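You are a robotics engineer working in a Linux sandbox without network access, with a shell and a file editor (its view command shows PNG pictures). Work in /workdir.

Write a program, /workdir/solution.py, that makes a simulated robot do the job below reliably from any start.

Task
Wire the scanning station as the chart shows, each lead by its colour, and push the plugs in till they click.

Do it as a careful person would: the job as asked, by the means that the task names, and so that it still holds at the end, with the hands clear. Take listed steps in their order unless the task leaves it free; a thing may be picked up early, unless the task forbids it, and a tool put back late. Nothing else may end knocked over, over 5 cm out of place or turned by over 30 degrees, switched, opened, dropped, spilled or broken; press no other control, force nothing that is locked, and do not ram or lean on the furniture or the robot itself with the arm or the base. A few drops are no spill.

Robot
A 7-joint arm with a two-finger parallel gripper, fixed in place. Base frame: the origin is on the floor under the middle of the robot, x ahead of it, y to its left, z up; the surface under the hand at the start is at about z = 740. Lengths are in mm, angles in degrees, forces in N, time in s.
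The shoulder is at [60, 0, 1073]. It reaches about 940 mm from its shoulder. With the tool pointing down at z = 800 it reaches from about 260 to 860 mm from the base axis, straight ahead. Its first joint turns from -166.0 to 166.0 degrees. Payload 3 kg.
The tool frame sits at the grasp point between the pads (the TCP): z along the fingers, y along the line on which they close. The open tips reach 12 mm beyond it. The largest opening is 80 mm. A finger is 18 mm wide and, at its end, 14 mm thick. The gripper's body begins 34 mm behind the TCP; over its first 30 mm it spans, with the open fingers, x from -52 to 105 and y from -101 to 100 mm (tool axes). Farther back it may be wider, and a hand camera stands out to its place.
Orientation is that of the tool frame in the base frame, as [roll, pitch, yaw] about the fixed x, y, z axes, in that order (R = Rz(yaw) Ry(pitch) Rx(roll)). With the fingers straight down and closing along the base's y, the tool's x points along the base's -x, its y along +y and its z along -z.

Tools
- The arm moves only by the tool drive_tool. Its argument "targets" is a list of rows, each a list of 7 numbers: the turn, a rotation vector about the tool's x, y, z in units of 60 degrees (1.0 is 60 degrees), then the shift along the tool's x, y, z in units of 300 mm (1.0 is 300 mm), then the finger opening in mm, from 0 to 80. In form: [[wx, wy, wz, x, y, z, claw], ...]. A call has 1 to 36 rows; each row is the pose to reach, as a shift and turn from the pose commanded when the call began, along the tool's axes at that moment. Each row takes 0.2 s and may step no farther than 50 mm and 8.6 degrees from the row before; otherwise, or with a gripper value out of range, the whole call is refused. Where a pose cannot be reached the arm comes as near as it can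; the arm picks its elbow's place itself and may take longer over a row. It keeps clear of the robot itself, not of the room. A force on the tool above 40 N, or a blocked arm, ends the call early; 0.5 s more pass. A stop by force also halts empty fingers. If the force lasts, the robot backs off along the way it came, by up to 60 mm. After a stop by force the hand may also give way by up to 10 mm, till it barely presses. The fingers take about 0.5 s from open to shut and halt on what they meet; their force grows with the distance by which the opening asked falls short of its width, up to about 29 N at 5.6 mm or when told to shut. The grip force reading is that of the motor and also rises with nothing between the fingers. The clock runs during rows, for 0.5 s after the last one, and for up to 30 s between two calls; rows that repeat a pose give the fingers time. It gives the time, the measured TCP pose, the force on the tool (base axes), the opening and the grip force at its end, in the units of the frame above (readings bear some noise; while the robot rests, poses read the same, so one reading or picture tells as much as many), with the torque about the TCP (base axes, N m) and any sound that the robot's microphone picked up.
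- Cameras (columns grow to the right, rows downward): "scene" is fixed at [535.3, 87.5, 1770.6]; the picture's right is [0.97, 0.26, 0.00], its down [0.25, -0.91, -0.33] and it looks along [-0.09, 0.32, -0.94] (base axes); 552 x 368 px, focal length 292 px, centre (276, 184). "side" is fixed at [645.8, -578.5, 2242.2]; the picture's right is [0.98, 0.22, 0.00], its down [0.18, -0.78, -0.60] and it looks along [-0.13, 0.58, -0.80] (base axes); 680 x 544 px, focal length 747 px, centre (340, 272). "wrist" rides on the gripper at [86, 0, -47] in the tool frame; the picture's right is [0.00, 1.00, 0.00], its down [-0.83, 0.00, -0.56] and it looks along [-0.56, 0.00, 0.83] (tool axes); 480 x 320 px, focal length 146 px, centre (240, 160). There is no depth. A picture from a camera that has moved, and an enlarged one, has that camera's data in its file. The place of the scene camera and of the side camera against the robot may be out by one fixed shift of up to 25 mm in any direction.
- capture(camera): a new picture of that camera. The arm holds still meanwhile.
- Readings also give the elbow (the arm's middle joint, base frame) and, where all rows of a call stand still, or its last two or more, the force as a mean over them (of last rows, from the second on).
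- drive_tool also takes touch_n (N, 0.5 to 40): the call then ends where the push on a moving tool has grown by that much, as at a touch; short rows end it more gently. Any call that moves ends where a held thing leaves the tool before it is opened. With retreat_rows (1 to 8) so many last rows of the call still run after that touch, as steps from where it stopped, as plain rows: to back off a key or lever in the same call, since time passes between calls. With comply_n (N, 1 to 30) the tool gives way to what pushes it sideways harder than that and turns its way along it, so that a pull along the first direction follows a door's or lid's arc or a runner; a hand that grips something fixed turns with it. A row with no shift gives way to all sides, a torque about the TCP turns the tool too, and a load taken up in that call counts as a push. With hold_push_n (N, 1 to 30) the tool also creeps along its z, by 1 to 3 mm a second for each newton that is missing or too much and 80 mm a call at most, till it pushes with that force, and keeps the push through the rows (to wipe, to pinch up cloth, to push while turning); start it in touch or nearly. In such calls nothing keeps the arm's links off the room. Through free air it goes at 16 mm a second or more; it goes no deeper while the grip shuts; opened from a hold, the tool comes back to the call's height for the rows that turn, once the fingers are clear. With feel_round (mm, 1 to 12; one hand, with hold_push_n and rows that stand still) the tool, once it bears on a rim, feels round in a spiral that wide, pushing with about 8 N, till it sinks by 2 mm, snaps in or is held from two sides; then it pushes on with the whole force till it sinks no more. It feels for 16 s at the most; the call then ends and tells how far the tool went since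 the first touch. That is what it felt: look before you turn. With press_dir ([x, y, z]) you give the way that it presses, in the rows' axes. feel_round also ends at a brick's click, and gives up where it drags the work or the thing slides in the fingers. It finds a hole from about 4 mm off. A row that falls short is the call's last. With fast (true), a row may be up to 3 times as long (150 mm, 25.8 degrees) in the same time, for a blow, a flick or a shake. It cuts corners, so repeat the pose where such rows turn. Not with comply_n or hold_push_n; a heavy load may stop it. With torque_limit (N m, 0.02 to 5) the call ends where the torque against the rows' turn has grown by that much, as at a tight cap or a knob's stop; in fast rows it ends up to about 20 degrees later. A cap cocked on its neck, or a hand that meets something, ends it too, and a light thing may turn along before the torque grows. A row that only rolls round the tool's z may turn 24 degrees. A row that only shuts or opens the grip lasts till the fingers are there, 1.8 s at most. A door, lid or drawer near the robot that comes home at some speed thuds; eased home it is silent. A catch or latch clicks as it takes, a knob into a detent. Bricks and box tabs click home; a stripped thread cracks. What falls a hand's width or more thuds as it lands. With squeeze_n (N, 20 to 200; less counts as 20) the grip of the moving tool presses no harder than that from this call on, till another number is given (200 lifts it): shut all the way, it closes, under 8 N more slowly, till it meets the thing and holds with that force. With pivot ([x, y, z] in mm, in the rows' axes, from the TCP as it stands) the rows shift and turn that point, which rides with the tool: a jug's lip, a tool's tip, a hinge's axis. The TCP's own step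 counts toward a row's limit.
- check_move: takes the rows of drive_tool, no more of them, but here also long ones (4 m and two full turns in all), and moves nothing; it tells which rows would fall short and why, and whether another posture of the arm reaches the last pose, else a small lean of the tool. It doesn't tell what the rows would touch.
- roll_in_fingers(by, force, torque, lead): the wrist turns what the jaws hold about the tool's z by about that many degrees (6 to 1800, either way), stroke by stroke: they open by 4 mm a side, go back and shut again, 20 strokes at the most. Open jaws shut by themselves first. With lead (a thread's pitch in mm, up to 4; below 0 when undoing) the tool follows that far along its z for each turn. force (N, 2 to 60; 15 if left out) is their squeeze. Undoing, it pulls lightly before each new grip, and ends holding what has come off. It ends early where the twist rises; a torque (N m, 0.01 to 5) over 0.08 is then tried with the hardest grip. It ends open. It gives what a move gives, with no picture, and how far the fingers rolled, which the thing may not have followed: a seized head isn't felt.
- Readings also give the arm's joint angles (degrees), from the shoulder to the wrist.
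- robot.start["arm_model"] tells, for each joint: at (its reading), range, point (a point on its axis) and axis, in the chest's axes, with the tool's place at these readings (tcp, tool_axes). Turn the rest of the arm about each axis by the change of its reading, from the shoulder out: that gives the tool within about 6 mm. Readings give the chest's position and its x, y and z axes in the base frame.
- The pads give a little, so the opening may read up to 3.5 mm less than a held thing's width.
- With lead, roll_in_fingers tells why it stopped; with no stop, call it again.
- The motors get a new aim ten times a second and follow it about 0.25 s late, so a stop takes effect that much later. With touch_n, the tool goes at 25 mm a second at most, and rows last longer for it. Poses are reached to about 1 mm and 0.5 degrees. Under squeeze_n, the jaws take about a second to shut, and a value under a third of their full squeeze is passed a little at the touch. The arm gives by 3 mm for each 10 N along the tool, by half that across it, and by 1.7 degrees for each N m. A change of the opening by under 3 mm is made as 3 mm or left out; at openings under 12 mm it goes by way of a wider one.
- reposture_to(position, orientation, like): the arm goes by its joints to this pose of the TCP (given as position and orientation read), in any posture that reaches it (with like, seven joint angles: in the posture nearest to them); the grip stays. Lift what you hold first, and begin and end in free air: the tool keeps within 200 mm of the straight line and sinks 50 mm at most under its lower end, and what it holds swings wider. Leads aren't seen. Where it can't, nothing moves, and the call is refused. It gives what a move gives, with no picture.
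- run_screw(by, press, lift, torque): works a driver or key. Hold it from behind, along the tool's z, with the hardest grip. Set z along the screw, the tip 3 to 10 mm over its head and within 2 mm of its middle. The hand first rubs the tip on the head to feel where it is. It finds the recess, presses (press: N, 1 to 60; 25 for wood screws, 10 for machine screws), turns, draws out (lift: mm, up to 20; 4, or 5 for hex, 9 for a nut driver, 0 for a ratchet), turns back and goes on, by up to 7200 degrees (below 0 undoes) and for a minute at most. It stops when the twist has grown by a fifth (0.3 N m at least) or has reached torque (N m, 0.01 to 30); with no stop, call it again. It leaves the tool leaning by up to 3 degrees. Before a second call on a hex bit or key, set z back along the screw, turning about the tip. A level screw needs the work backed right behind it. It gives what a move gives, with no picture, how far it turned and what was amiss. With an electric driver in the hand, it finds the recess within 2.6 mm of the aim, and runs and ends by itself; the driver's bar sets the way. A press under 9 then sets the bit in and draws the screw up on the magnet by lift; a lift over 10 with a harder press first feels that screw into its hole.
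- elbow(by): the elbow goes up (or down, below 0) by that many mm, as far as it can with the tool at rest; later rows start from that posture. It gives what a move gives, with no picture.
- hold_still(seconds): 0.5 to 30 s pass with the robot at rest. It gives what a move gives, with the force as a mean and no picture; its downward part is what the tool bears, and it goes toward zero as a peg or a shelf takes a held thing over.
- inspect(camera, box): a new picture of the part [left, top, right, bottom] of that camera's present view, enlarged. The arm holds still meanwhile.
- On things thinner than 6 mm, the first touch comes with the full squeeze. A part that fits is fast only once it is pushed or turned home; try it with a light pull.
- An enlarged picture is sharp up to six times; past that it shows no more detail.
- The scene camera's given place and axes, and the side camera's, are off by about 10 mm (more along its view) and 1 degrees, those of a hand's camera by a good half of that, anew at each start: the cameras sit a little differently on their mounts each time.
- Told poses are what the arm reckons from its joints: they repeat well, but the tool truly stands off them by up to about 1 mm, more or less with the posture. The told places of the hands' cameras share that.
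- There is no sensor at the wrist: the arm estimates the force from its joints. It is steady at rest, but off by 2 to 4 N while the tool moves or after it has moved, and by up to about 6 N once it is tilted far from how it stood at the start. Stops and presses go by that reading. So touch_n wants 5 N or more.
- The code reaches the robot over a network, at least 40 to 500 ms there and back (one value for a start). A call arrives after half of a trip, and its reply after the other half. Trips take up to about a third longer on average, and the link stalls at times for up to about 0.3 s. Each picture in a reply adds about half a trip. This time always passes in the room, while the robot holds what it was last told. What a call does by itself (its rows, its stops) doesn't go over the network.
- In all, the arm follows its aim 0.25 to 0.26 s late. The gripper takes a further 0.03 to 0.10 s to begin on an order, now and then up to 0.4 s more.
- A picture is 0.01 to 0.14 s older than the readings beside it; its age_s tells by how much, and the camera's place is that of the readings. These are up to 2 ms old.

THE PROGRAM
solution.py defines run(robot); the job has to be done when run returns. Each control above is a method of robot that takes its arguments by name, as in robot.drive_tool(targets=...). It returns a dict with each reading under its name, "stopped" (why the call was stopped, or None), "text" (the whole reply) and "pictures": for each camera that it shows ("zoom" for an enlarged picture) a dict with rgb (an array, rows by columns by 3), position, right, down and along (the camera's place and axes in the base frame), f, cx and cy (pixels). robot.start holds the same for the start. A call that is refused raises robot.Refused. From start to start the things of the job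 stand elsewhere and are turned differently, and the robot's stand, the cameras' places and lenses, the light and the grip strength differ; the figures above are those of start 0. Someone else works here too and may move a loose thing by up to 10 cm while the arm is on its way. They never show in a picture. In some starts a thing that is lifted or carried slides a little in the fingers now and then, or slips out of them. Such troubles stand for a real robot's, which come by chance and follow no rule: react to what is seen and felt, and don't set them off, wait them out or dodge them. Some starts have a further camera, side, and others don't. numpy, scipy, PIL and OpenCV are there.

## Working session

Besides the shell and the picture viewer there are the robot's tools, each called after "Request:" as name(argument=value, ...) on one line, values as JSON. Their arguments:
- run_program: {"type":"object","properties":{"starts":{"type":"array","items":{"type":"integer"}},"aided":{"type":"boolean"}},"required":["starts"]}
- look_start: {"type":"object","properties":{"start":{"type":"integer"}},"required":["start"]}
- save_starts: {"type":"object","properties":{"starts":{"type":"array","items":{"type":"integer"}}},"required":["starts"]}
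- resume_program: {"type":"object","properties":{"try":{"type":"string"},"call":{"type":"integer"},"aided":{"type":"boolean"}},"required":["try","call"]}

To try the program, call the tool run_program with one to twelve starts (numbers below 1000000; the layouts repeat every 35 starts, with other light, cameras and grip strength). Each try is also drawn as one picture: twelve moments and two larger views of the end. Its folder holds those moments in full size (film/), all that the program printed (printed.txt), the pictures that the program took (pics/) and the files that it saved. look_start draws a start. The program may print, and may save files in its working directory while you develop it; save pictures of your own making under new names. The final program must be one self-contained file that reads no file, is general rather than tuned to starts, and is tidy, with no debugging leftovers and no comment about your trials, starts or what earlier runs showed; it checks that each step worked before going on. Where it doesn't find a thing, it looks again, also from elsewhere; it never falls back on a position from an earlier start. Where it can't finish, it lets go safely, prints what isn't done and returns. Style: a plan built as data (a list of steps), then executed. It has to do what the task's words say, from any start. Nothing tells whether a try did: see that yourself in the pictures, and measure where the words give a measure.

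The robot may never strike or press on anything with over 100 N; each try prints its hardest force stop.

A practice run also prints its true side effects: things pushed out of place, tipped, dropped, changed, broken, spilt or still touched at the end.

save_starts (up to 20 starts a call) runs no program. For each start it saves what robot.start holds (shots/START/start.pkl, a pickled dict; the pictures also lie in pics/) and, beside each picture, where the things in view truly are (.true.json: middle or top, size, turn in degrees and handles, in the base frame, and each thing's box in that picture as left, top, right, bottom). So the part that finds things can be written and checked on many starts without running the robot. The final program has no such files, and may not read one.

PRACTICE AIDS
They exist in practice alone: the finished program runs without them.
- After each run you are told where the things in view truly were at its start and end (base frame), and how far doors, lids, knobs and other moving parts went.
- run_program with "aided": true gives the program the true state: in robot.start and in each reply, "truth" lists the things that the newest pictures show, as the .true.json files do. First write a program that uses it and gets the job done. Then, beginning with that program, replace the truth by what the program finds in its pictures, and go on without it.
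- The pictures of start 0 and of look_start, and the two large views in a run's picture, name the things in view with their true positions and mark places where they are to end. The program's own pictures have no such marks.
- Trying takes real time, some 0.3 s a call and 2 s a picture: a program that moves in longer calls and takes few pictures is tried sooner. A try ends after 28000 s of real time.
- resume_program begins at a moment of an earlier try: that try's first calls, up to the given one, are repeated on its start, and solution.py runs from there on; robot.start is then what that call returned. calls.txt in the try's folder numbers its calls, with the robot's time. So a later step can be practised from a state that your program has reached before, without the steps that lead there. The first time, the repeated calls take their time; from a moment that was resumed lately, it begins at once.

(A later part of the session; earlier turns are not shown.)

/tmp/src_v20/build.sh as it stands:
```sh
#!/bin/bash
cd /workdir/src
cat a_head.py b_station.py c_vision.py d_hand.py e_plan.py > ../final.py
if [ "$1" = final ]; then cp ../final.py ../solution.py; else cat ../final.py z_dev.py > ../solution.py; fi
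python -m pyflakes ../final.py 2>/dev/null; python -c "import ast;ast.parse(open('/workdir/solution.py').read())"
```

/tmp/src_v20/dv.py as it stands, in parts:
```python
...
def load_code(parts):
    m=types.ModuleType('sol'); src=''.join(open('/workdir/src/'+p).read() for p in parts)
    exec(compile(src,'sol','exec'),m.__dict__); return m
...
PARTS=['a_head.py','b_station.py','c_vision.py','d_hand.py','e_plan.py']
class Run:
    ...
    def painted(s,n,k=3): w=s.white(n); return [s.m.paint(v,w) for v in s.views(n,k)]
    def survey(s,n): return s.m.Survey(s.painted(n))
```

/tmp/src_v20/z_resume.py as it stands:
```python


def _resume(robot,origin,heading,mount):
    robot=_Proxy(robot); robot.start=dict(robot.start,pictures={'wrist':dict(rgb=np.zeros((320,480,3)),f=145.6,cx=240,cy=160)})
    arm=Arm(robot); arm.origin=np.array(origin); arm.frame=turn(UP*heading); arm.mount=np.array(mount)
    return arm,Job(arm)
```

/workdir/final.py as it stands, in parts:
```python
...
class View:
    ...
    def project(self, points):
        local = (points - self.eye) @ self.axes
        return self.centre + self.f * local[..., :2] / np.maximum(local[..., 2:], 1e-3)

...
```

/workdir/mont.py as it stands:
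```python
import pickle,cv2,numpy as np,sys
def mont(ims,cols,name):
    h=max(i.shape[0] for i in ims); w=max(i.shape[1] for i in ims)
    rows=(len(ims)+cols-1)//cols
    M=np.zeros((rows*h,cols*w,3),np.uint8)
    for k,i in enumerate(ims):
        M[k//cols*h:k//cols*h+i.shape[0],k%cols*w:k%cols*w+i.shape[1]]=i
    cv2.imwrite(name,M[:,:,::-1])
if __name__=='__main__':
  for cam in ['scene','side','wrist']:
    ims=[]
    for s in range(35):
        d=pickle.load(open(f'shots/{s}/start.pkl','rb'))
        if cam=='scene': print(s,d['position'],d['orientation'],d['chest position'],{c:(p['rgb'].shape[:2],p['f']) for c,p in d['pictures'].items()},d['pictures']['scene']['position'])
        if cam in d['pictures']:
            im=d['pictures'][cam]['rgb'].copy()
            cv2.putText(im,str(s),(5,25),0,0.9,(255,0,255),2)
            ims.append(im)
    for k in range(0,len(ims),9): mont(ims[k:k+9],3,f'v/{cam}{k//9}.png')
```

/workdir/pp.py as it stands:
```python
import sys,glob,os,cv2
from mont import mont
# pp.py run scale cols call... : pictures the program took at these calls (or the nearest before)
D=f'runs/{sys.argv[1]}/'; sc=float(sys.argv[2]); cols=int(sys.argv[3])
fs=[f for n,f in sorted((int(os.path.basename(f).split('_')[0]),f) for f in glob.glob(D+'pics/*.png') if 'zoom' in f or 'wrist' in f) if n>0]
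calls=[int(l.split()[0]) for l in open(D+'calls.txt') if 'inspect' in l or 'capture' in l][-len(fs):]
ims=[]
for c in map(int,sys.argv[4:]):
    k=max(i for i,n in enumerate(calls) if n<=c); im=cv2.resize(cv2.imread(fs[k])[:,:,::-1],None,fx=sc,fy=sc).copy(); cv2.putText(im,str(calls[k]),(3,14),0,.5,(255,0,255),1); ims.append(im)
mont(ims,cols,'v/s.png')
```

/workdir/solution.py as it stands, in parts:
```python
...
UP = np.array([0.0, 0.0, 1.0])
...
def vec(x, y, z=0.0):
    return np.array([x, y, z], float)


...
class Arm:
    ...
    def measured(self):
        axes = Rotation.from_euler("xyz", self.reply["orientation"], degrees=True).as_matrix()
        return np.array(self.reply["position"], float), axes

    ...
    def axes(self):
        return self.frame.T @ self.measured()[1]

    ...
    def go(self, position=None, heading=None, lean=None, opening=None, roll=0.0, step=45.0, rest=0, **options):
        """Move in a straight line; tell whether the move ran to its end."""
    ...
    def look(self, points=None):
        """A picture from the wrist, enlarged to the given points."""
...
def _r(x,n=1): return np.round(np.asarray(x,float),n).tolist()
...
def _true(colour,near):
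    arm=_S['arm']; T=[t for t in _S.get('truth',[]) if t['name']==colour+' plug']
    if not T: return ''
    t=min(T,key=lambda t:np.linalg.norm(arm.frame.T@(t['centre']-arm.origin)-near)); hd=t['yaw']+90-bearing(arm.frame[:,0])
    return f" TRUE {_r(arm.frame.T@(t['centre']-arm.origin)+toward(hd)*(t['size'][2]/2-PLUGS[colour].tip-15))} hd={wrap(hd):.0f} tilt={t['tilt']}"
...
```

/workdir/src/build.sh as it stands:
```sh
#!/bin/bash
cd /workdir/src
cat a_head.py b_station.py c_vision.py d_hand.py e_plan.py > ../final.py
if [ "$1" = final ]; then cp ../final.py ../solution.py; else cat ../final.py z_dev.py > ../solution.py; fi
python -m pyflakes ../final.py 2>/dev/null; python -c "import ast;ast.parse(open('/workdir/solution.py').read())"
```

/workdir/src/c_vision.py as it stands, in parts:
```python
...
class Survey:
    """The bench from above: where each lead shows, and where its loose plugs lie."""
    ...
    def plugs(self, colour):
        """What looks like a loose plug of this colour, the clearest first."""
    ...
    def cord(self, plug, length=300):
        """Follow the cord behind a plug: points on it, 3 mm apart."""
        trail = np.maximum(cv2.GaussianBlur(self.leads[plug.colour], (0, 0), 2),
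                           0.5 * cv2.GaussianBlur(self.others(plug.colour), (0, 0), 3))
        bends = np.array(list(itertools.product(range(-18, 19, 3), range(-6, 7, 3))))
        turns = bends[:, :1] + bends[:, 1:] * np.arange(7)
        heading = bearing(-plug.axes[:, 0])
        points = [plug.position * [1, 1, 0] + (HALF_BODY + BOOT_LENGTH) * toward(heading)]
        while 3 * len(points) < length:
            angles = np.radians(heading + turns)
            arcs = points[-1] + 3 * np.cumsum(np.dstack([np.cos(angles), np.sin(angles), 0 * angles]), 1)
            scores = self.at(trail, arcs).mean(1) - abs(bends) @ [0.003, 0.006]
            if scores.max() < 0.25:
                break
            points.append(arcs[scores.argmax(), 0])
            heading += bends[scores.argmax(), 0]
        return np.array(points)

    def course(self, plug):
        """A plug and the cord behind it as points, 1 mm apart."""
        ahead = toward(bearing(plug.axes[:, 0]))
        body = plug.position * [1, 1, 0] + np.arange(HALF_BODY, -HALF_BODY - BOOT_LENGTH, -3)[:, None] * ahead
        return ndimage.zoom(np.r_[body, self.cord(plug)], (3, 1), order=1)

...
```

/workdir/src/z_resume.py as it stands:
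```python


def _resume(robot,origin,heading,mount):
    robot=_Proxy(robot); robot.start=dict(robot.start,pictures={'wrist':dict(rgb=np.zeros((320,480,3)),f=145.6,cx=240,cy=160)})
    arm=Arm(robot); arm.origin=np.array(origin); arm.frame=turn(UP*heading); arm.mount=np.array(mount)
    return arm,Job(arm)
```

View /workdir/v/s.png

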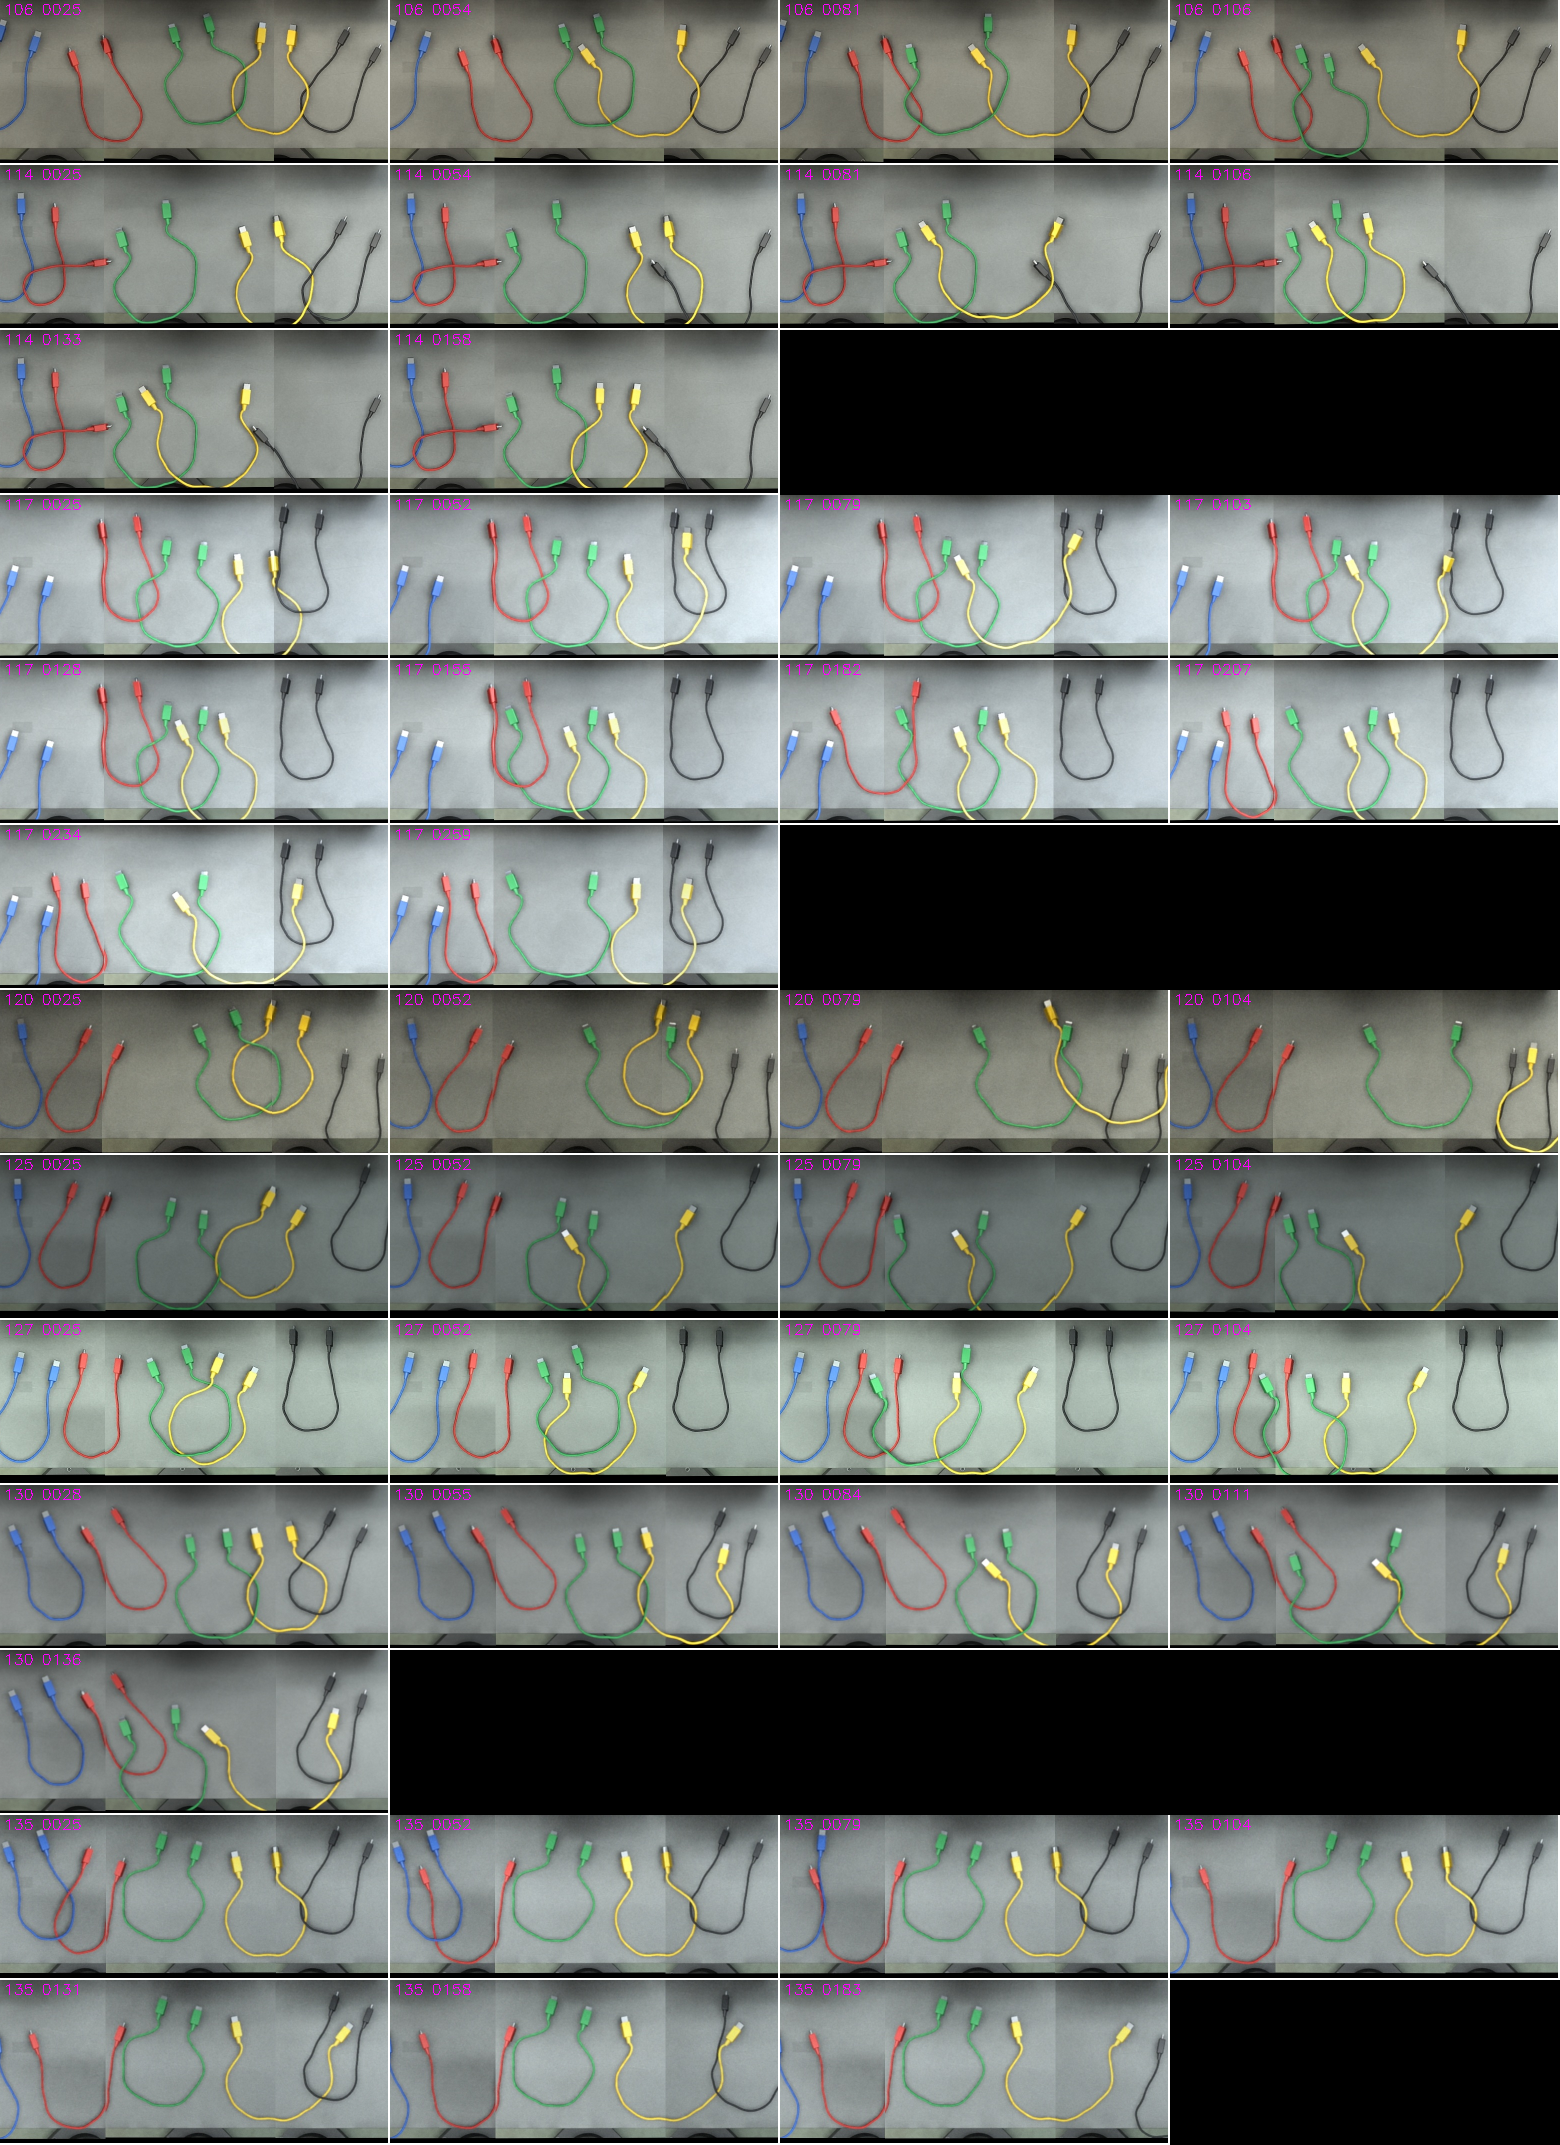

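```bash
cd /workdir; sed -n '/^\[106/,/^\[133/p' runs/021_start135/dev.log | cut -c1-220; sed -n 108,120p runs/021_start135/calls.txt | cut -c1-250; cd src; python - <<'E'
from dv import *
m=load_code(PARTS)
R=Run('021_start130',m); S=R.survey(55); V=R.painted(57,1); P=m.Survey(V,{c:S.plugs(c) for c in ('black','yellow')})
im=V[0].rgb.astype(np.uint8).copy(); im=cv2.resize(im,None,fx=2,fy=2)
for c in ('black','yellow'):
    for p in P.plugs(c)[:2]:
        print(c,p.position)
        for q in V[0].project(P.course(p)+m.UP*3)[::4]: cv2.circle(im,(int(q[0]*2),int(q[1]*2)),1,(255,0,255),-1)
mont([im,np.dstack([cv2.resize(V[0].masks['black'],None,fx=2,fy=2)*255]*3).astype(np.uint8)],2,'/workdir/v/s.png')
E
```

```text
[106|176] pair black yellow [[(271, 1), (316, 0)], [(157, 0), (203, 1)], [], [(117, 1), (164, 0)]]
[106|176] UNHOOK black yellow
[112|182] seen q=0.94 yellow [-96.2, -173.7, 7.4] hd=8 pitch=0.2 roll=-1.4 side=0  TRUE [-95.4, -174.8, 7.2] hd=7 tilt=90
[112|182] grip skew=0 lean=0 open=30 slide=0 z=14.5
[117|190]   stop: stopped in row 1: the force on the tool passed its limit at 40 N (the readings are from af [0.0, -0.3, 2.5] 15.1 [-98.1, -174.0, 14.5]
[117|191]   closed 15.1 43.3
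[117|191] took [-1.9, -0.0, 7.5] -0.1
[119|194] move yellow -> [-116.0, -305.0]
[133|223] pair black yellow [[(238, 1)], [(237, 1)], [], [(159, 0)]]
108 179.0 s inspect
109 180.6 s drive_tool
110 180.8 s inspect
111 182.3 s drive_tool
112 182.5 s inspect
113 184.3 s drive_tool
114 185.5 s drive_tool
115 187.2 s drive_tool
116 189.6 s drive_tool
117 190.7 s drive_tool
118 191.8 s drive_tool
119 194.4 s drive_tool
120 200.3 s drive_tool
black [ -75.         -279.68246365    6.5       ]
black [-109.         -343.68246365    6.5       ]
yellow [-148.0437048  -286.09828704    7.        ]
yellow [-117.         -132.45928495    7.        ]
```

View /workdir/v/s.png

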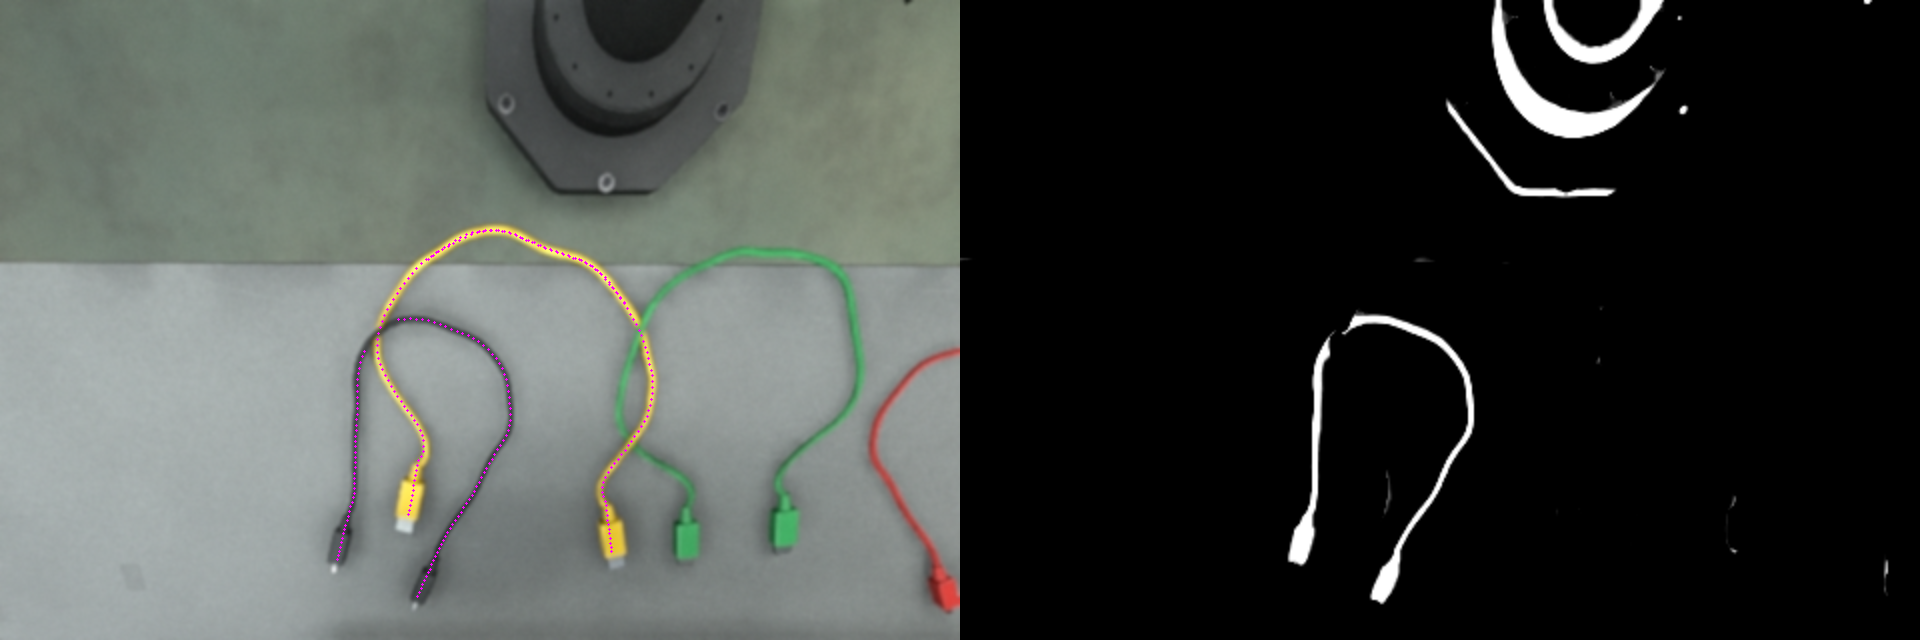

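```bash
cd /workdir; sed -i 's/if scores.max() < 0.25:/if scores.max() < 0.12:/' src/c_vision.py; python - <<'E'
import glob,re
n=0;bad=0
rows=[]
for f in sorted(glob.glob('runs/0[12]*/dev.log')):
    L=open(f).read().splitlines()
    for i,l in enumerate(L):
        if 'feel:' in l:
            n+=1
            j=max(k for k in range(i) if 'review' in L[k]); st=[x for x in L[:i] if '] ==' in x][-1].split('== ')[1]
            m=re.search(r'at (\[.*?\])  TRUE (\[.*?\]) hd=(\S+) tilt=(\S+)',L[j])
            le=float(re.search(r'held \[.*?\] (\S+)',L[j])[1])
            if 'snap' not in l:
                bad+=1; print(f.split('/')[1],st); print('    ',L[j][:150]); print('    ',l[:150]); print('    ',L[i+1][:170]); 
print(n,bad)
E
```

```text
014_start8 black supply TWO 1 320
     [417|755] review q [0.82, 0.86] held [-1.9, 0.0, 8.7] -5.6 at [-60.1, 126.5, 76.4]  TRUE [-61.4, 126.3, 77.8] hd=-0 tilt=90
     [420|759]   feel: it sank and bears again, or is held from t None [3.0, -0.0, 0.8]
     [421|768]   stop: stopped in row 8: the force on the tool changed by as much as was asked; the commanded pos [-0.6, -0.8, -2.0] 12.2 [-13.0, 126.6, 50.8]
014_start8 black computer POWER 1 None
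     [446|815] review q [0.71, 0.76] held [-2.6, 0.0, 7.9] -8.9 at [-60.5, 51.1, 76.9]  TRUE [-61.5, 51.3, 78.8] hd=-0 tilt=91
     [449|819]   feel: it sank and bears again, or is held from t None [3.3, -0.4, 2.6]
     [450|828]   stop: stopped in row 6: the force on the tool changed by as much as was asked; the commanded pos [-4.9, -3.7, 3.9] 12.2 [-20.5, 51.7, 53.3]
020_start71 red printer POWER 1 None
     [140|244] review q [0.58, 0.58] held [-3.7, 0.0, 7.0] -0.5 at [-58.9, 268.3, 52.4]  TRUE [-59.1, 268.1, 52.2] hd=-0 tilt=90
     [143|248]   feel:  None [3.6, 0.1, 0.0]
     [144|266]   stop: stopped in row 8: the force on the tool passed its limit at 42 N (the readings are from af [-4.4, -3.7, 4.2] 12.2 [-16.4, 268.2, 49.3]
020_start79 red supply ONE 1 None
     [168|246] review q [0.37, 0.73] held [-9.3, 0.0, 7.3] -3.0 at [-52.6, 181.2, 77.4]  TRUE [-56.4, 181.1, 78.0] hd=180 tilt=88
     [171|249]   feel: it sank and bears again, or is held from t None [3.2, -0.6, 1.2]
     [172|256]   stop: stopped in row 6: the force on the tool changed by as much as was asked; the commanded pos [0.9, 3.0, -0.3] 12.2 [-26.2, 179.5, 51.7]
020_start79 black computer POWER 1 None
     [403|706] review q [0.77, 0.77] held [-3.2, 0.0, 10.3] -0.5 at [-59.0, 53.2, 74.7]  TRUE [-62.3, 53.1, 76.0] hd=-0 tilt=87
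     [406|710]   feel: it sank and bears again, or is held from t None [3.5, -0.0, 0.9]
     [407|718]   stop: stopped in row 6: the force on the tool changed by as much as was asked; the commanded pos [0.3, -0.5, 0.0] 12.0 [-17.4, 50.9, 52.9]
020_start79 black computer POWER 1 None
     [410|723] review q [0.8, 0.81] held [-4.0, 0.0, 9.9] -1.2 at [-44.4, 52.4, 42.9]  TRUE [-48.9, 52.4, 44.0] hd=-0 tilt=83
     [413|725]   feel: it sank and bears again, or is held from t None [4.0, 0.1, 1.2]
     [414|735]   stop: stopped in row 6: the force on the tool changed by as much as was asked; the commanded pos [-1.4, -0.8, 3.2] 12.0 [-19.1, 51.0, 53.9]
020_start82 green printer DATA 1 None
     [194|325] review q [0.3, 0.86] held [-0.1, -0.0, 2.7] 19.1 at [-62.2, 334.1, 82.1]  TRUE [-64.9, 333.3, 80.1] hd=1 tilt=59
     [197|328]   feel:  None [0.6, 9.1, 3.3]
     [197|340] press False [-9.0, 9.1, 2.3] 16.3
020_start82 green printer DATA 1 None
     [200|343] review q [0.33, 0.28] held [-0.1, -0.0, 2.7] 19.1 at [-39.0, 343.3, 45.8]  TRUE [-40.1, 342.5, 43.1] hd=0 tilt=71
     [203|345]   feel:  None [0.6, 5.1, 2.3]
     [203|362] press False [-8.1, 14.1, 4.8] 16.3
020_start82 green computer PRINT 1 None
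     [712|1206] review q [0.71, 0.7] held [-1.9, -0.0, 11.1] 0.8 at [-60.5, 0.3, 74.0]  TRUE [-66.3, -0.5, 72.1] hd=-180 tilt=90
     [715|1210]   feel:  None [3.6, 1.1, 0.2]
     [716|1228]   stop: stopped in row 8: the force on the tool passed its limit at 40 N (the readings are from af [-5.4, -7.2, 2.1] 16.0 [-11.2, 0.6, 52.9]
020_start92 green computer PRINT 1 None
     [703|1219] review q [0.27, 0.52] held [-12.8, 0.0, 10.0] 5.2 at [-48.9, 0.4, 75.0]  TRUE [-45.0, 1.3, 71.3] hd=1 tilt=88
     [706|1223]   feel:  None [4.9, -1.5, 2.3]
     [707|1243] press True [4.8, -1.2, 2.5] 16.0
020_start95 black computer POWER 1 None
     [581|1012] review q [0.7, 0.76] held [-2.5, -0.0, 9.9] 1.8 at [-60.3, 52.6, 75.0]  TRUE [-63.2, 52.7, 73.0] hd=-180 tilt=87
     [584|1016]   feel:  None [3.3, 0.2, 0.1]
     [585|1033]   stop: stopped in row 8: the force on the tool passed its limit at 40 N (the readings are from af [-4.6, -2.2, 4.7] 12.2 [-18.6, 53.6, 51.7]
020_start98 black supply TWO 1 320
     [490|900] review q [0.72, 0.8] held [-2.7, -0.0, 8.4] -0.9 at [-60.1, 126.4, 74.7]  TRUE [-60.6, 127.4, 73.9] hd=0 tilt=99
     [493|904]   feel: it sank and bears again, or is held from t None [3.8, 0.0, 1.6]
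     [494|913]   stop: stopped in row 5: the force on the tool changed by as much as was asked; the commanded pos [0.5, 3.6, -1.7] 12.2 [-17.0, 128.0, 49.3]
162 12
```

```bash
cd /workdir; python - <<'E'
import glob,re,collections,numpy as np
D=collections.defaultdict(list)
for f in sorted(glob.glob('runs/0[12]*/dev.log')):
    L=open(f).read().splitlines()
    for i,l in enumerate(L):
        if 'feel:' in l:
            j=max(k for k in range(i) if 'review' in L[k]); st=[x for x in L[:i] if '] ==' in x][-1].split('== ')[1]
            p=next(x for x in L[i:] if 'press' in x and 'stop' not in x)
            t0=int(re.search(r'\|(\d+)\]',L[j])[1]); 
            went=eval(re.search(r'(\[[^\[]*\])$',l)[1]); off=eval(re.search(r'press \w+ (\[.*?\])',p)[1])
            m=re.search(r'hd=(\S+) tilt=(\S+)',L[j]); 
            D[st.split()[0]].append((f.split('/')[1][:3]+'_'+f.split('start')[1][:-8],st.split()[2],'snap' in l,'True' in p,went,off,m and m[2]))
for c in ('red','black'):
    print(c)
    for r in D[c]: print('  ',*r)
E
```

```text
red
   013_0 POWER True True [8.1, -0.1, 0.1] [1.0, -0.3, 0.0] 90
   013_0 ONE True True [7.1, 0.1, 0.4] [0.6, 0.0, 0.3] 90
   014_2 POWER True True [8.3, -1.3, 1.0] [1.0, -1.3, -0.2] 88
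   014_2 ONE True True [7.2, -0.3, 0.2] [-0.3, -1.4, 0.3] 89
   014_28 POWER True True [7.0, 0.1, 0.2] [0.6, 0.4, -0.7] 91
   014_28 ONE True True [7.8, 0.0, 0.4] [-0.1, 0.3, 0.4] 90
   014_8 POWER True True [7.5, -0.0, 0.0] [1.1, -0.9, -0.2] 90
   014_8 ONE True True [7.6, -0.1, 0.2] [0.8, -0.6, 0.5] 90
   020_100 POWER True True [7.9, -0.3, 0.3] [1.1, -1.1, 0.1] 90
   020_100 ONE True True [7.5, -0.3, 0.6] [0.9, -0.9, 0.5] 91
   020_71 POWER False True [3.6, 0.1, 0.0] [2.3, -0.9, -0.1] 90
   020_71 ONE True True [7.4, -0.2, 0.4] [2.8, -0.8, -0.2] 90
   020_75 POWER True True [9.2, -0.3, 0.7] [1.3, -0.7, -0.2] 92
   020_75 ONE True True [7.3, -0.1, 0.5] [0.1, -0.7, 0.8] 91
   020_77 ONE True True [7.1, -0.0, 0.4] [1.2, 1.6, 0.1] 90
   020_79 POWER True True [7.4, 0.1, 0.6] [0.6, -1.3, 0.4] 90
   020_79 ONE False False [3.2, -0.6, 1.2] [-2.2, -1.5, 1.6] 88
   020_79 ONE True True [7.3, -0.1, 0.4] [0.8, -1.1, 0.5] 83
   020_82 POWER True True [7.1, 0.0, 0.6] [0.6, 0.3, 0.4] 90
   020_82 ONE True True [7.5, -0.1, 0.8] [1.9, 0.6, 0.5] 90
   020_82 ONE True True [7.8, 0.3, 0.5] [1.0, 0.6, 0.6] 93
   020_85 POWER True True [8.7, -0.1, 0.5] [1.6, -1.1, -0.8] 93
   020_85 ONE True True [8.5, -0.0, 0.4] [0.2, -0.9, -0.1] 91
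   020_87 POWER True True [8.9, -1.7, 1.2] [0.9, -1.5, -0.6] 91
   020_87 ONE True True [7.3, 0.1, 1.8] [-0.8, -1.2, 1.2] 92
   020_91 POWER True True [6.9, -0.0, 0.5] [0.3, -0.1, 0.4] 91
   020_91 ONE True True [7.1, -0.2, 0.1] [-0.2, 0.1, 0.2] 88
   020_92 POWER True True [7.1, 0.1, 0.5] [0.5, -0.2, 0.3] 90
   020_92 ONE True True [7.9, 0.1, 0.6] [0.6, 0.1, 0.7] 90
   020_95 POWER True True [8.0, 0.4, 0.5] [0.0, 1.7, -0.1] 91
   020_95 ONE True True [7.4, 0.1, 0.5] [1.0, 1.4, -0.0] 91
   020_98 POWER True True [7.3, 0.1, 0.4] [0.4, 1.0, -1.0] 91
   020_98 ONE True True [8.4, 0.2, 0.1] [0.8, 1.4, -0.6] 91
black
   013_0 TWO True True [7.6, 0.1, 0.1] [1.0, 0.1, 0.6] 92
   014_2 TWO True True [8.2, 0.1, 0.3] [3.7, -1.6, -1.8] 91
   014_2 POWER True True [8.1, -0.1, 0.4] [-0.2, -1.6, 0.0] 91
   014_28 TWO True True [7.2, 0.1, 0.3] [3.3, 0.3, -0.9] 91
   014_28 POWER True True [6.9, -0.1, 0.0] [2.0, 0.5, -0.2] 78
   014_8 TWO False True [3.0, -0.0, 0.8] [3.0, -0.6, -0.4] 90
   014_8 POWER False False [3.3, -0.4, 2.6] [-4.2, -0.6, 2.8] 91
   014_8 POWER True True [8.3, -0.2, 0.6] [0.5, -0.7, 0.2] 85
   020_100 TWO True True [7.4, -0.1, 0.7] [0.0, -1.1, -0.3] 90
   020_71 TWO True True [7.8, 0.1, 0.6] [1.2, -1.2, 0.3] 91
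   020_71 POWER True True [7.8, -0.1, 0.5] [1.3, -1.0, 0.5] 90
   020_75 TWO True True [8.7, 0.2, 0.4] [0.7, -1.0, -0.6] 91
   020_75 POWER True True [7.6, -0.2, 0.0] [-1.1, -0.8, 0.6] 90
   020_77 TWO True True [8.0, 0.1, 0.8] [1.9, 1.5, -0.2] 91
   020_77 POWER True True [7.7, -0.1, 1.8] [2.7, 1.8, 1.2] 90
   020_79 TWO True True [9.1, -1.4, 3.3] [-1.6, -1.0, 2.5] 85
   020_79 POWER False False [3.5, -0.0, 0.9] [0.7, -1.3, 0.3] 87
   020_79 POWER False False [4.0, 0.1, 1.2] [-0.3, -1.2, 1.6] 83
   020_82 TWO True True [8.2, 0.0, 0.1] [4.3, 0.5, -0.9] 95
   020_82 POWER True True [8.1, 0.0, 0.3] [3.1, 0.4, -0.2] 90
   020_85 TWO True True [8.8, -0.5, -1.2] [1.2, -0.9, -0.4] 91
   020_85 POWER True True [7.1, -0.2, 0.6] [-0.9, -1.2, 0.2] 91
   020_87 TWO True True [7.7, -0.4, 0.8] [0.9, -1.6, -0.1] 90
   020_87 POWER True True [9.5, -1.8, -1.1] [-2.0, -1.5, -2.1] 94
   020_91 TWO True True [8.0, 0.0, 1.0] [1.5, 0.2, -0.6] 88
   020_91 POWER True True [7.3, 0.1, 0.7] [-1.6, 0.1, 0.7] 87
   020_92 TWO True True [9.5, -0.1, 3.4] [0.4, -0.5, 0.5] 90
   020_92 POWER True True [7.3, -0.5, 1.4] [1.3, -0.7, 0.9] 90
   020_95 TWO True True [7.6, 0.4, 0.3] [0.8, 1.5, -0.0] 90
   020_95 POWER False True [3.3, 0.2, 0.1] [-0.8, 1.3, -0.4] 87
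   020_98 TWO False True [3.8, 0.0, 1.6] [0.6, 0.9, -1.4] 99
   020_98 POWER True True [7.3, -0.2, 0.7] [1.0, 0.6, -1.0] 91
```

```bash
cd /workdir; for f in runs/014*/dev.log runs/020*/dev.log; do echo -n "$f "; grep closed $f | head -3 | awk '{printf "%s/%s ",$3,$4}'; echo; done; sed -n '/^\[380/,/^\[420/p' runs/020_start79/dev.log | cut -c1-200; grep -n "" runs/020_start79/calls.txt | sed -n 403,416p | cut -c1-200; ls runs/020_start79 | grep -v "^sv\|^held\|^ex"
```

```text
runs/014_start2/dev.log 15.4/25.8 12.4/25.9 12.4/26.3 
runs/014_start28/dev.log 12.0/44.5 12.0/43.8 12.0/43.2 
runs/014_start8/dev.log 12.2/26.9 12.4/27.1 15.4/26.7 
runs/020_start100/dev.log 15.0/35.2 15.0/35.0 12.2/34.7 
runs/020_start71/dev.log 15.5/29.0 15.2/28.6 12.2/29.0 
runs/020_start75/dev.log 15.3/25.7 12.2/25.8 12.2/25.8 
runs/020_start77/dev.log 15.2/29.8 15.2/30.5 12.2/29.7 
runs/020_start79/dev.log 15.1/43.4 14.9/44.3 12.0/43.8 
runs/020_start82/dev.log 15.4/29.2 15.4/29.3 12.2/29.2 
runs/020_start85/dev.log 15.2/30.6 15.2/30.4 12.2/29.9 
runs/020_start87/dev.log 15.2/37.4 15.2/36.7 12.0/37.0 
runs/020_start91/dev.log 15.4/35.0 15.4/35.2 12.2/34.7 
runs/020_start92/dev.log 15.2/28.6 15.5/28.7 12.2/29.4 
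runs/020_start95/dev.log 15.1/33.1 15.1/34.7 12.2/34.5 
runs/020_start98/dev.log 16.1/36.8 16.1/36.4 12.2/37.2 
[380|670] == black computer POWER 1 None
[393|685] seen q=0.62 black [-132.5, -89.2, 7.6] hd=-84 pitch=-1.2 roll=3.1 side=0  TRUE [-134.0, -86.5, 8.0] hd=-83 tilt=84
[393|685] grip skew=0 lean=0 open=19 slide=0 z=16.8
[398|694]   closed 12.0 43.9
[398|694] took [-2.8, -0.0, 10.1] -0.1
[403|706] review q [0.77, 0.77] held [-3.2, 0.0, 10.3] -0.5 at [-59.0, 53.2, 74.7]  TRUE [-62.3, 53.1, 76.0] hd=-0 tilt=87
[406|710]   feel: it sank and bears again, or is held from t None [3.5, -0.0, 0.9]
[407|718]   stop: stopped in row 6: the force on the tool changed by as much as was asked; the commanded pos [0.3, -0.5, 0.0] 12.0 [-17.4, 50.9, 52.9]
[407|720] press False [0.7, -1.3, 0.3] 12.0
[410|723] review q [0.8, 0.81] held [-4.0, 0.0, 9.9] -1.2 at [-44.4, 52.4, 42.9]  TRUE [-48.9, 52.4, 44.0] hd=-0 tilt=83
[413|725]   feel: it sank and bears again, or is held from t None [4.0, 0.1, 1.2]
[414|735]   stop: stopped in row 6: the force on the tool changed by as much as was asked; the commanded pos [-1.4, -0.8, 3.2] 12.0 [-19.1, 51.0, 53.9]
[414|737] press False [-0.3, -1.2, 1.6] 12.0
[416|740] SETBACK the black plug did not click into computer POWER gap 12.0
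[417|741] move black -> [-88.0, 105.0]
[435|769] seen q=0.34 black [-70.5, 97.1, 16.9] hd=26 pitch=4.0 roll=-13.3 side=0  TRUE [-78.6, 89.5, 34.0] hd=23 tilt=74
[435|769] SETBACK the black plug is not where it was seen gap 49.9
[448|789] seen q=0.14 black [-2.7, 653.3, 7.2] hd=6 pitch=-0.2 roll=-0.0 side=0  TRUE [-17.0, 126.6, 41.0] hd=-2 tilt=92
[448|789] SETBACK the black plug is not where it was seen gap 49.9
[461|809] seen q=0.14 black [-66.4, 78.4, 12.6] hd=30 pitch=-8.4 roll=-7.3 side=0  TRUE [-78.6, 89.5, 34.0] hd=23 tilt=74
[461|809] SETBACK the black plug is not where it was seen gap 49.9
[468|816] SETBACK no loose black plug is in sight gap 49.9
[481|832] seen q=0.33 black [-70.9, 96.2, 18.3] hd=26 pitch=6.6 roll=-12.9 side=0  TRUE [-78.6, 89.5, 34.0] hd=23 tilt=74
[481|832] SETBACK the black plug is not where it was seen gap 49.9
[488|841] SETBACK no loose black plug is in sight gap 49.9
[501|862] seen q=0.11 black [-70.7, 109.0, 20.5] hd=28 pitch=-3.7 roll=-3.0 side=0  TRUE [-78.6, 89.5, 34.0] hd=23 tilt=74
[501|862] SETBACK the black plug is not where it was seen gap 49.9
[504|865] seated printer DATA True q=0.90 [0.2, 0.2, -0.2]  TRUE [-15.7, 332.4, 42.0] hd=1 tilt=90
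[506|866] seated printer POWER True q=0.92 [0.2, 0.1, 0.0]  TRUE [-18.2, 267.3, 42.0] hd=-179 tilt=90
[508|867] seated supply ONE True q=0.91 [0.0, 0.7, 0.1]  TRUE [-18.3, 179.6, 43.0] hd=179 tilt=88
[510|868] seated supply TWO True q=0.71 [-1.3, 0.8, -0.1]  TRUE [-17.0, 126.6, 41.0] hd=-2 tilt=92
[512|870] seated computer PRINT True q=0.90 [-0.0, 0.4, -0.1]  TRUE [-15.9, -1.4, 42.0] hd=-1 tilt=90
[514|871] seated computer READ True q=0.88 [-0.2, 0.2, 0.1]  TRUE [-15.8, -53.0, 42.0] hd=-1 tilt=91
[516|872] seated computer WEIGH True q=0.92 [0.3, 0.1, 0.1]  TRUE [-15.8, -105.3, 42.0] hd=-0 tilt=90
[518|874] seated scale DATA True q=0.92 [-0.3, 0.2, -0.0]  TRUE [-15.9, -217.1, 42.0] hd=-0 tilt=90
[520|875] seated reader DATA True q=0.88 [-0.3, 0.8, 0.1]  TRUE [-16.7, -339.4, 42.0] hd=-3 tilt=90
[520|875] == black computer POWER 1 None
[532|888] seen q=0.33 black [-68.5, 98.1, 14.9] hd=28 pitch=-3.3 roll=-15.8 side=0  TRUE [-78.6, 89.5, 34.0] hd=23 tilt=74
[532|888] SETBACK the black plug is not where it was seen gap 49.9
[539|896] SETBACK no loose black plug is in sight gap 49.9
[552|912] seen q=0.41 black [-75.7, 92.3, 29.3] hd=32 pitch=10.5 roll=14.4 side=0  TRUE [-78.6, 89.5, 34.0] hd=23 tilt=74
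[552|912] SETBACK the black plug is not where it was seen gap 49.9
[565|932] seen q=0.13 black [-65.7, 104.9, 6.9] hd=22 pitch=0.0 roll=0.3 side=0  TRUE [-78.6, 89.5, 34.0] hd=23 tilt=74
[565|932] SETBACK the black plug is not where it was seen gap 49.9
[572|940] SETBACK no loose black plug is in sight gap 49.9
[585|956] seen q=0.31 black [-71.4, 96.2, 19.5] hd=25 pitch=6.8 roll=-12.9 side=0  TRUE [-78.6, 89.5, 34.0] hd=23 tilt=74
[585|956] SETBACK the black plug is not where it was seen gap 49.9
[598|976] seen q=0.16 black [-4.9, 653.5, 7.8] hd=5 pitch=0.1 roll=0.2 side=0  TRUE [-17.0, 126.6, 41.0] hd=-2 tilt=92
[598|976] SETBACK the black plug is not where it was seen gap 49.9
[611|997] seen q=0.20 black [-66.9, 82.7, 7.0] hd=36 pitch=-0.4 roll=0.3 side=0  TRUE [-78.6, 89.5, 34.0] hd=23 tilt=74
[611|997] SETBACK the black plug is not where it was seen gap 49.9
[614|1001] seated printer DATA True q=0.89 [0.2, 0.2, -0.2]  TRUE [-15.7, 332.4, 42.0] hd=1 tilt=90
[616|1002] seated printer POWER True q=0.90 [0.1, -0.1, 0.0]  TRUE [-18.2, 267.3, 42.0] hd=-179 tilt=90
[618|1003] seated supply ONE True q=0.93 [0.0, 0.2, 0.1]  TRUE [-18.3, 179.6, 43.0] hd=179 tilt=88
[620|1004] seated supply TWO True q=0.70 [-1.4, 0.4, -0.1]  TRUE [-17.0, 126.6, 41.0] hd=-2 tilt=92
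[622|1006] seated computer PRINT True q=0.90 [0.0, 0.4, -0.1]  TRUE [-15.9, -1.4, 42.0] hd=-1 tilt=90
[624|1007] seated computer READ True q=0.87 [-0.0, 0.4, 0.2]  TRUE [-15.8, -53.0, 42.0] hd=-1 tilt=91
[626|1008] seated computer WEIGH True q=0.94 [-0.3, 0.2, 0.0]  TRUE [-15.8, -105.3, 42.0] hd=-0 tilt=90
[628|1009] seated scale DATA True q=0.94 [-0.3, 0.0, -0.0]  TRUE [-15.9, -217.1, 42.0] hd=-0 tilt=90
[630|1010] seated reader DATA True q=0.91 [-0.9, 1.0, 0.1]  TRUE [-16.7, -339.4, 42.0] hd=-3 tilt=90
[630|1010] == black computer POWER 1 None
[642|1025] seen q=0.32 black [-71.4, 96.1, 19.7] hd=25 pitch=7.4 roll=-13.2 side=0  TRUE [-78.6, 89.5, 34.0] hd=23 tilt=74
[642|1025] SETBACK the black plug is not where it was seen gap 49.9
[649|1033] SETBACK no loose black plug is in sight gap 49.9
[662|1050] seen q=0.39 black [-75.5, 92.5, 28.8] hd=32 pitch=10.3 roll=15.0 side=0  TRUE [-78.6, 89.5, 34.0] hd=23 tilt=74
[662|1050] SETBACK the black plug is not where it was seen gap 49.9
[675|1068] seen q=0.15 black [-70.2, 108.4, 16.0] hd=27 pitch=-7.3 roll=3.4 side=0  TRUE [-78.6, 89.5, 34.0] hd=23 tilt=74
[675|1068] SETBACK the black plug is not where it was seen gap 49.9
[682|1075] SETBACK no loose black plug is in sight gap 49.9
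[695|1090] seen q=0.33 black [-67.8, 98.5, 13.7] hd=28 pitch=-2.0 roll=-16.7 side=0  TRUE [-78.6, 89.5, 34.0] hd=23 tilt=74
[695|1090] SETBACK the black plug is not where it was seen gap 49.9
[708|1110] seen q=0.26 black [-0.6, 654.7, 6.0] hd=0 pitch=-0.2 roll=0.8 side=0  TRUE [-17.0, 126.6, 41.0] hd=-2 tilt=92
[708|1110] SETBACK the black plug is not where it was seen gap 49.9
[721|1130] seen q=0.20 black [-66.9, 82.4, 7.3] hd=36 pitch=-0.4 roll=0.5 side=0  TRUE [-78.6, 89.5, 34.0] hd=23 tilt=74
[721|1130] SETBACK the black plug is not where it was seen gap 49.9
[724|1133] seated printer DATA True q=0.89 [0.1, 0.2, -0.3]  TRUE [-15.7, 332.4, 42.0] hd=1 tilt=90
[726|1134] seated printer POWER True q=0.90 [0.4, 0.1, 0.0]  TRUE [-18.2, 267.3, 42.0] hd=-179 tilt=90
[728|1135] seated supply ONE True q=0.92 [0.1, 0.4, 0.1]  TRUE [-18.3, 179.6, 43.0] hd=179 tilt=88
[730|1136] seated supply TWO True q=0.73 [-1.2, 0.6, -0.1]  TRUE [-17.0, 126.6, 41.0] hd=-2 tilt=92
[732|1138] seated computer PRINT True q=0.89 [0.1, 0.1, -0.1]  TRUE [-15.9, -1.4, 42.0] hd=-1 tilt=90
[734|1139] seated computer READ True q=0.90 [0.1, 0.4, 0.2]  TRUE [-15.8, -53.0, 42.0] hd=-1 tilt=91
[736|1140] seated computer WEIGH True q=0.94 [0.2, -0.3, 0.1]  TRUE [-15.8, -105.3, 42.0] hd=-0 tilt=90
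[738|1141] seated scale DATA True q=0.94 [-0.3, -0.3, -0.1]  TRUE [-15.9, -217.1, 42.0] hd=-0 tilt=90
[740|1143] seated reader DATA True q=0.91 [-0.4, 0.7, 0.1]  TRUE [-16.7, -339.4, 42.0] hd=-3 tilt=90
403:403 706.2 s inspect
404:404 708.5 s drive_tool
405:405 709.5 s drive_tool
406:406 718.4 s drive_tool
407:407 720.2 s drive_tool
408:408 721.9 s drive_tool
409:409 723.1 s drive_tool
410:410 723.1 s inspect
411:411 724.1 s drive_tool
412:412 725.0 s drive_tool
413:413 734.9 s drive_tool
414:414 736.6 s drive_tool
415:415 738.3 s drive_tool
416:416 739.5 s drive_tool
calls.txt
dev.log
film
film.png
pics
printed.txt
solution.py
```

```bash
cd /workdir; python pp.py 020_start79 1.0 3 403 410 168 175 377 141
```

```text
(no output)
```

View /workdir/v/s.png

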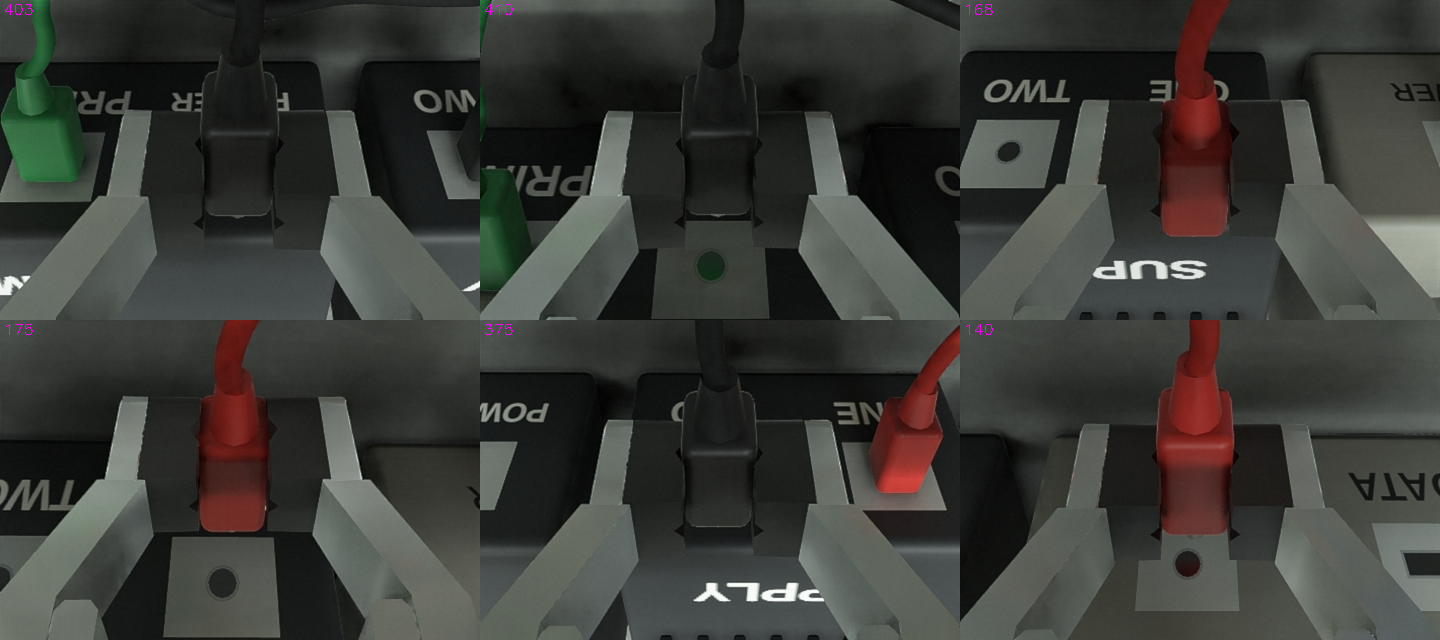

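```bash
cd /workdir/src; grep station /workdir/runs/020_start79/dev.log | tail -1; cat > x4.py <<'E'

def run(robot):
    arm,job=_resume(robot,*ST)
    def tr(tag):
        arm.look(); 
        T=[t for t in _S['truth'] if t['name']=='black plug']; t=min(T,key=lambda t:np.linalg.norm(t['centre']-arm.measured()[0]))
        print(tag,'tcp',_r(arm.position,2),'aim',_r(arm.target,2),'F',_r(arm.frame.T@arm.reply['wrist_force']),'T',_r(arm.frame.T@arm.reply['wrist_torque'],2),_true('black',arm.position),arm.sounds,(arm.reply['stopped'] or '')[:80])
    tr('start')
    pd=(arm.axes.T @ vec(1, 0)).tolist()
    arm.go(rest=3, hold_push_n=25, feel_round=5, press_dir=pd); print(arm.reply['text'][:900]); tr('feel25')
    arm.go(rest=10, hold_push_n=25, press_dir=pd); tr('hold25')
    arm.go(rest=10, hold_push_n=30, press_dir=pd); tr('hold30')
    arm.go(rest=10, hold_push_n=30, press_dir=pd); tr('hold30')
    for dz in (-1.5,3,-1.5):
        arm.go(arm.target+UP*dz,step=0.5,rest=3, hold_push_n=30, press_dir=pd); tr(f'dz{dz}')
    for dy in (-1.5,3,-1.5):
        arm.go(arm.target+vec(0,dy),step=0.5,rest=3, hold_push_n=30, press_dir=pd); tr(f'dy{dy}')
E
mk(){ ./build.sh; cat z_resume.py >> ../solution.py; grep station /workdir/runs/$1/dev.log | tail -1 | sed -E 's/.*station [0-9]+ (\[.*\]) (\S+) (\[.*\])/ST=(\1,\2,\3)/' >> ../solution.py; cat $2 >> ../solution.py; }; declare -f mk > mk.sh; mk 020_start79 x4.py; tail -20 ../solution.py | head -4
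```

```text
[19|22] station 28 [582.3, 444.3, 740.0] 45.04 [0.67, -2.56, -8.07, -0.72, 0.46, -0.23]
    arm=Arm(robot); arm.origin=np.array(origin); arm.frame=turn(UP*heading); arm.mount=np.array(mount)
    return arm,Job(arm)
ST=([582.3, 444.3, 740.0],45.04,[0.67, -2.56, -8.07, -0.72, 0.46, -0.23])
```

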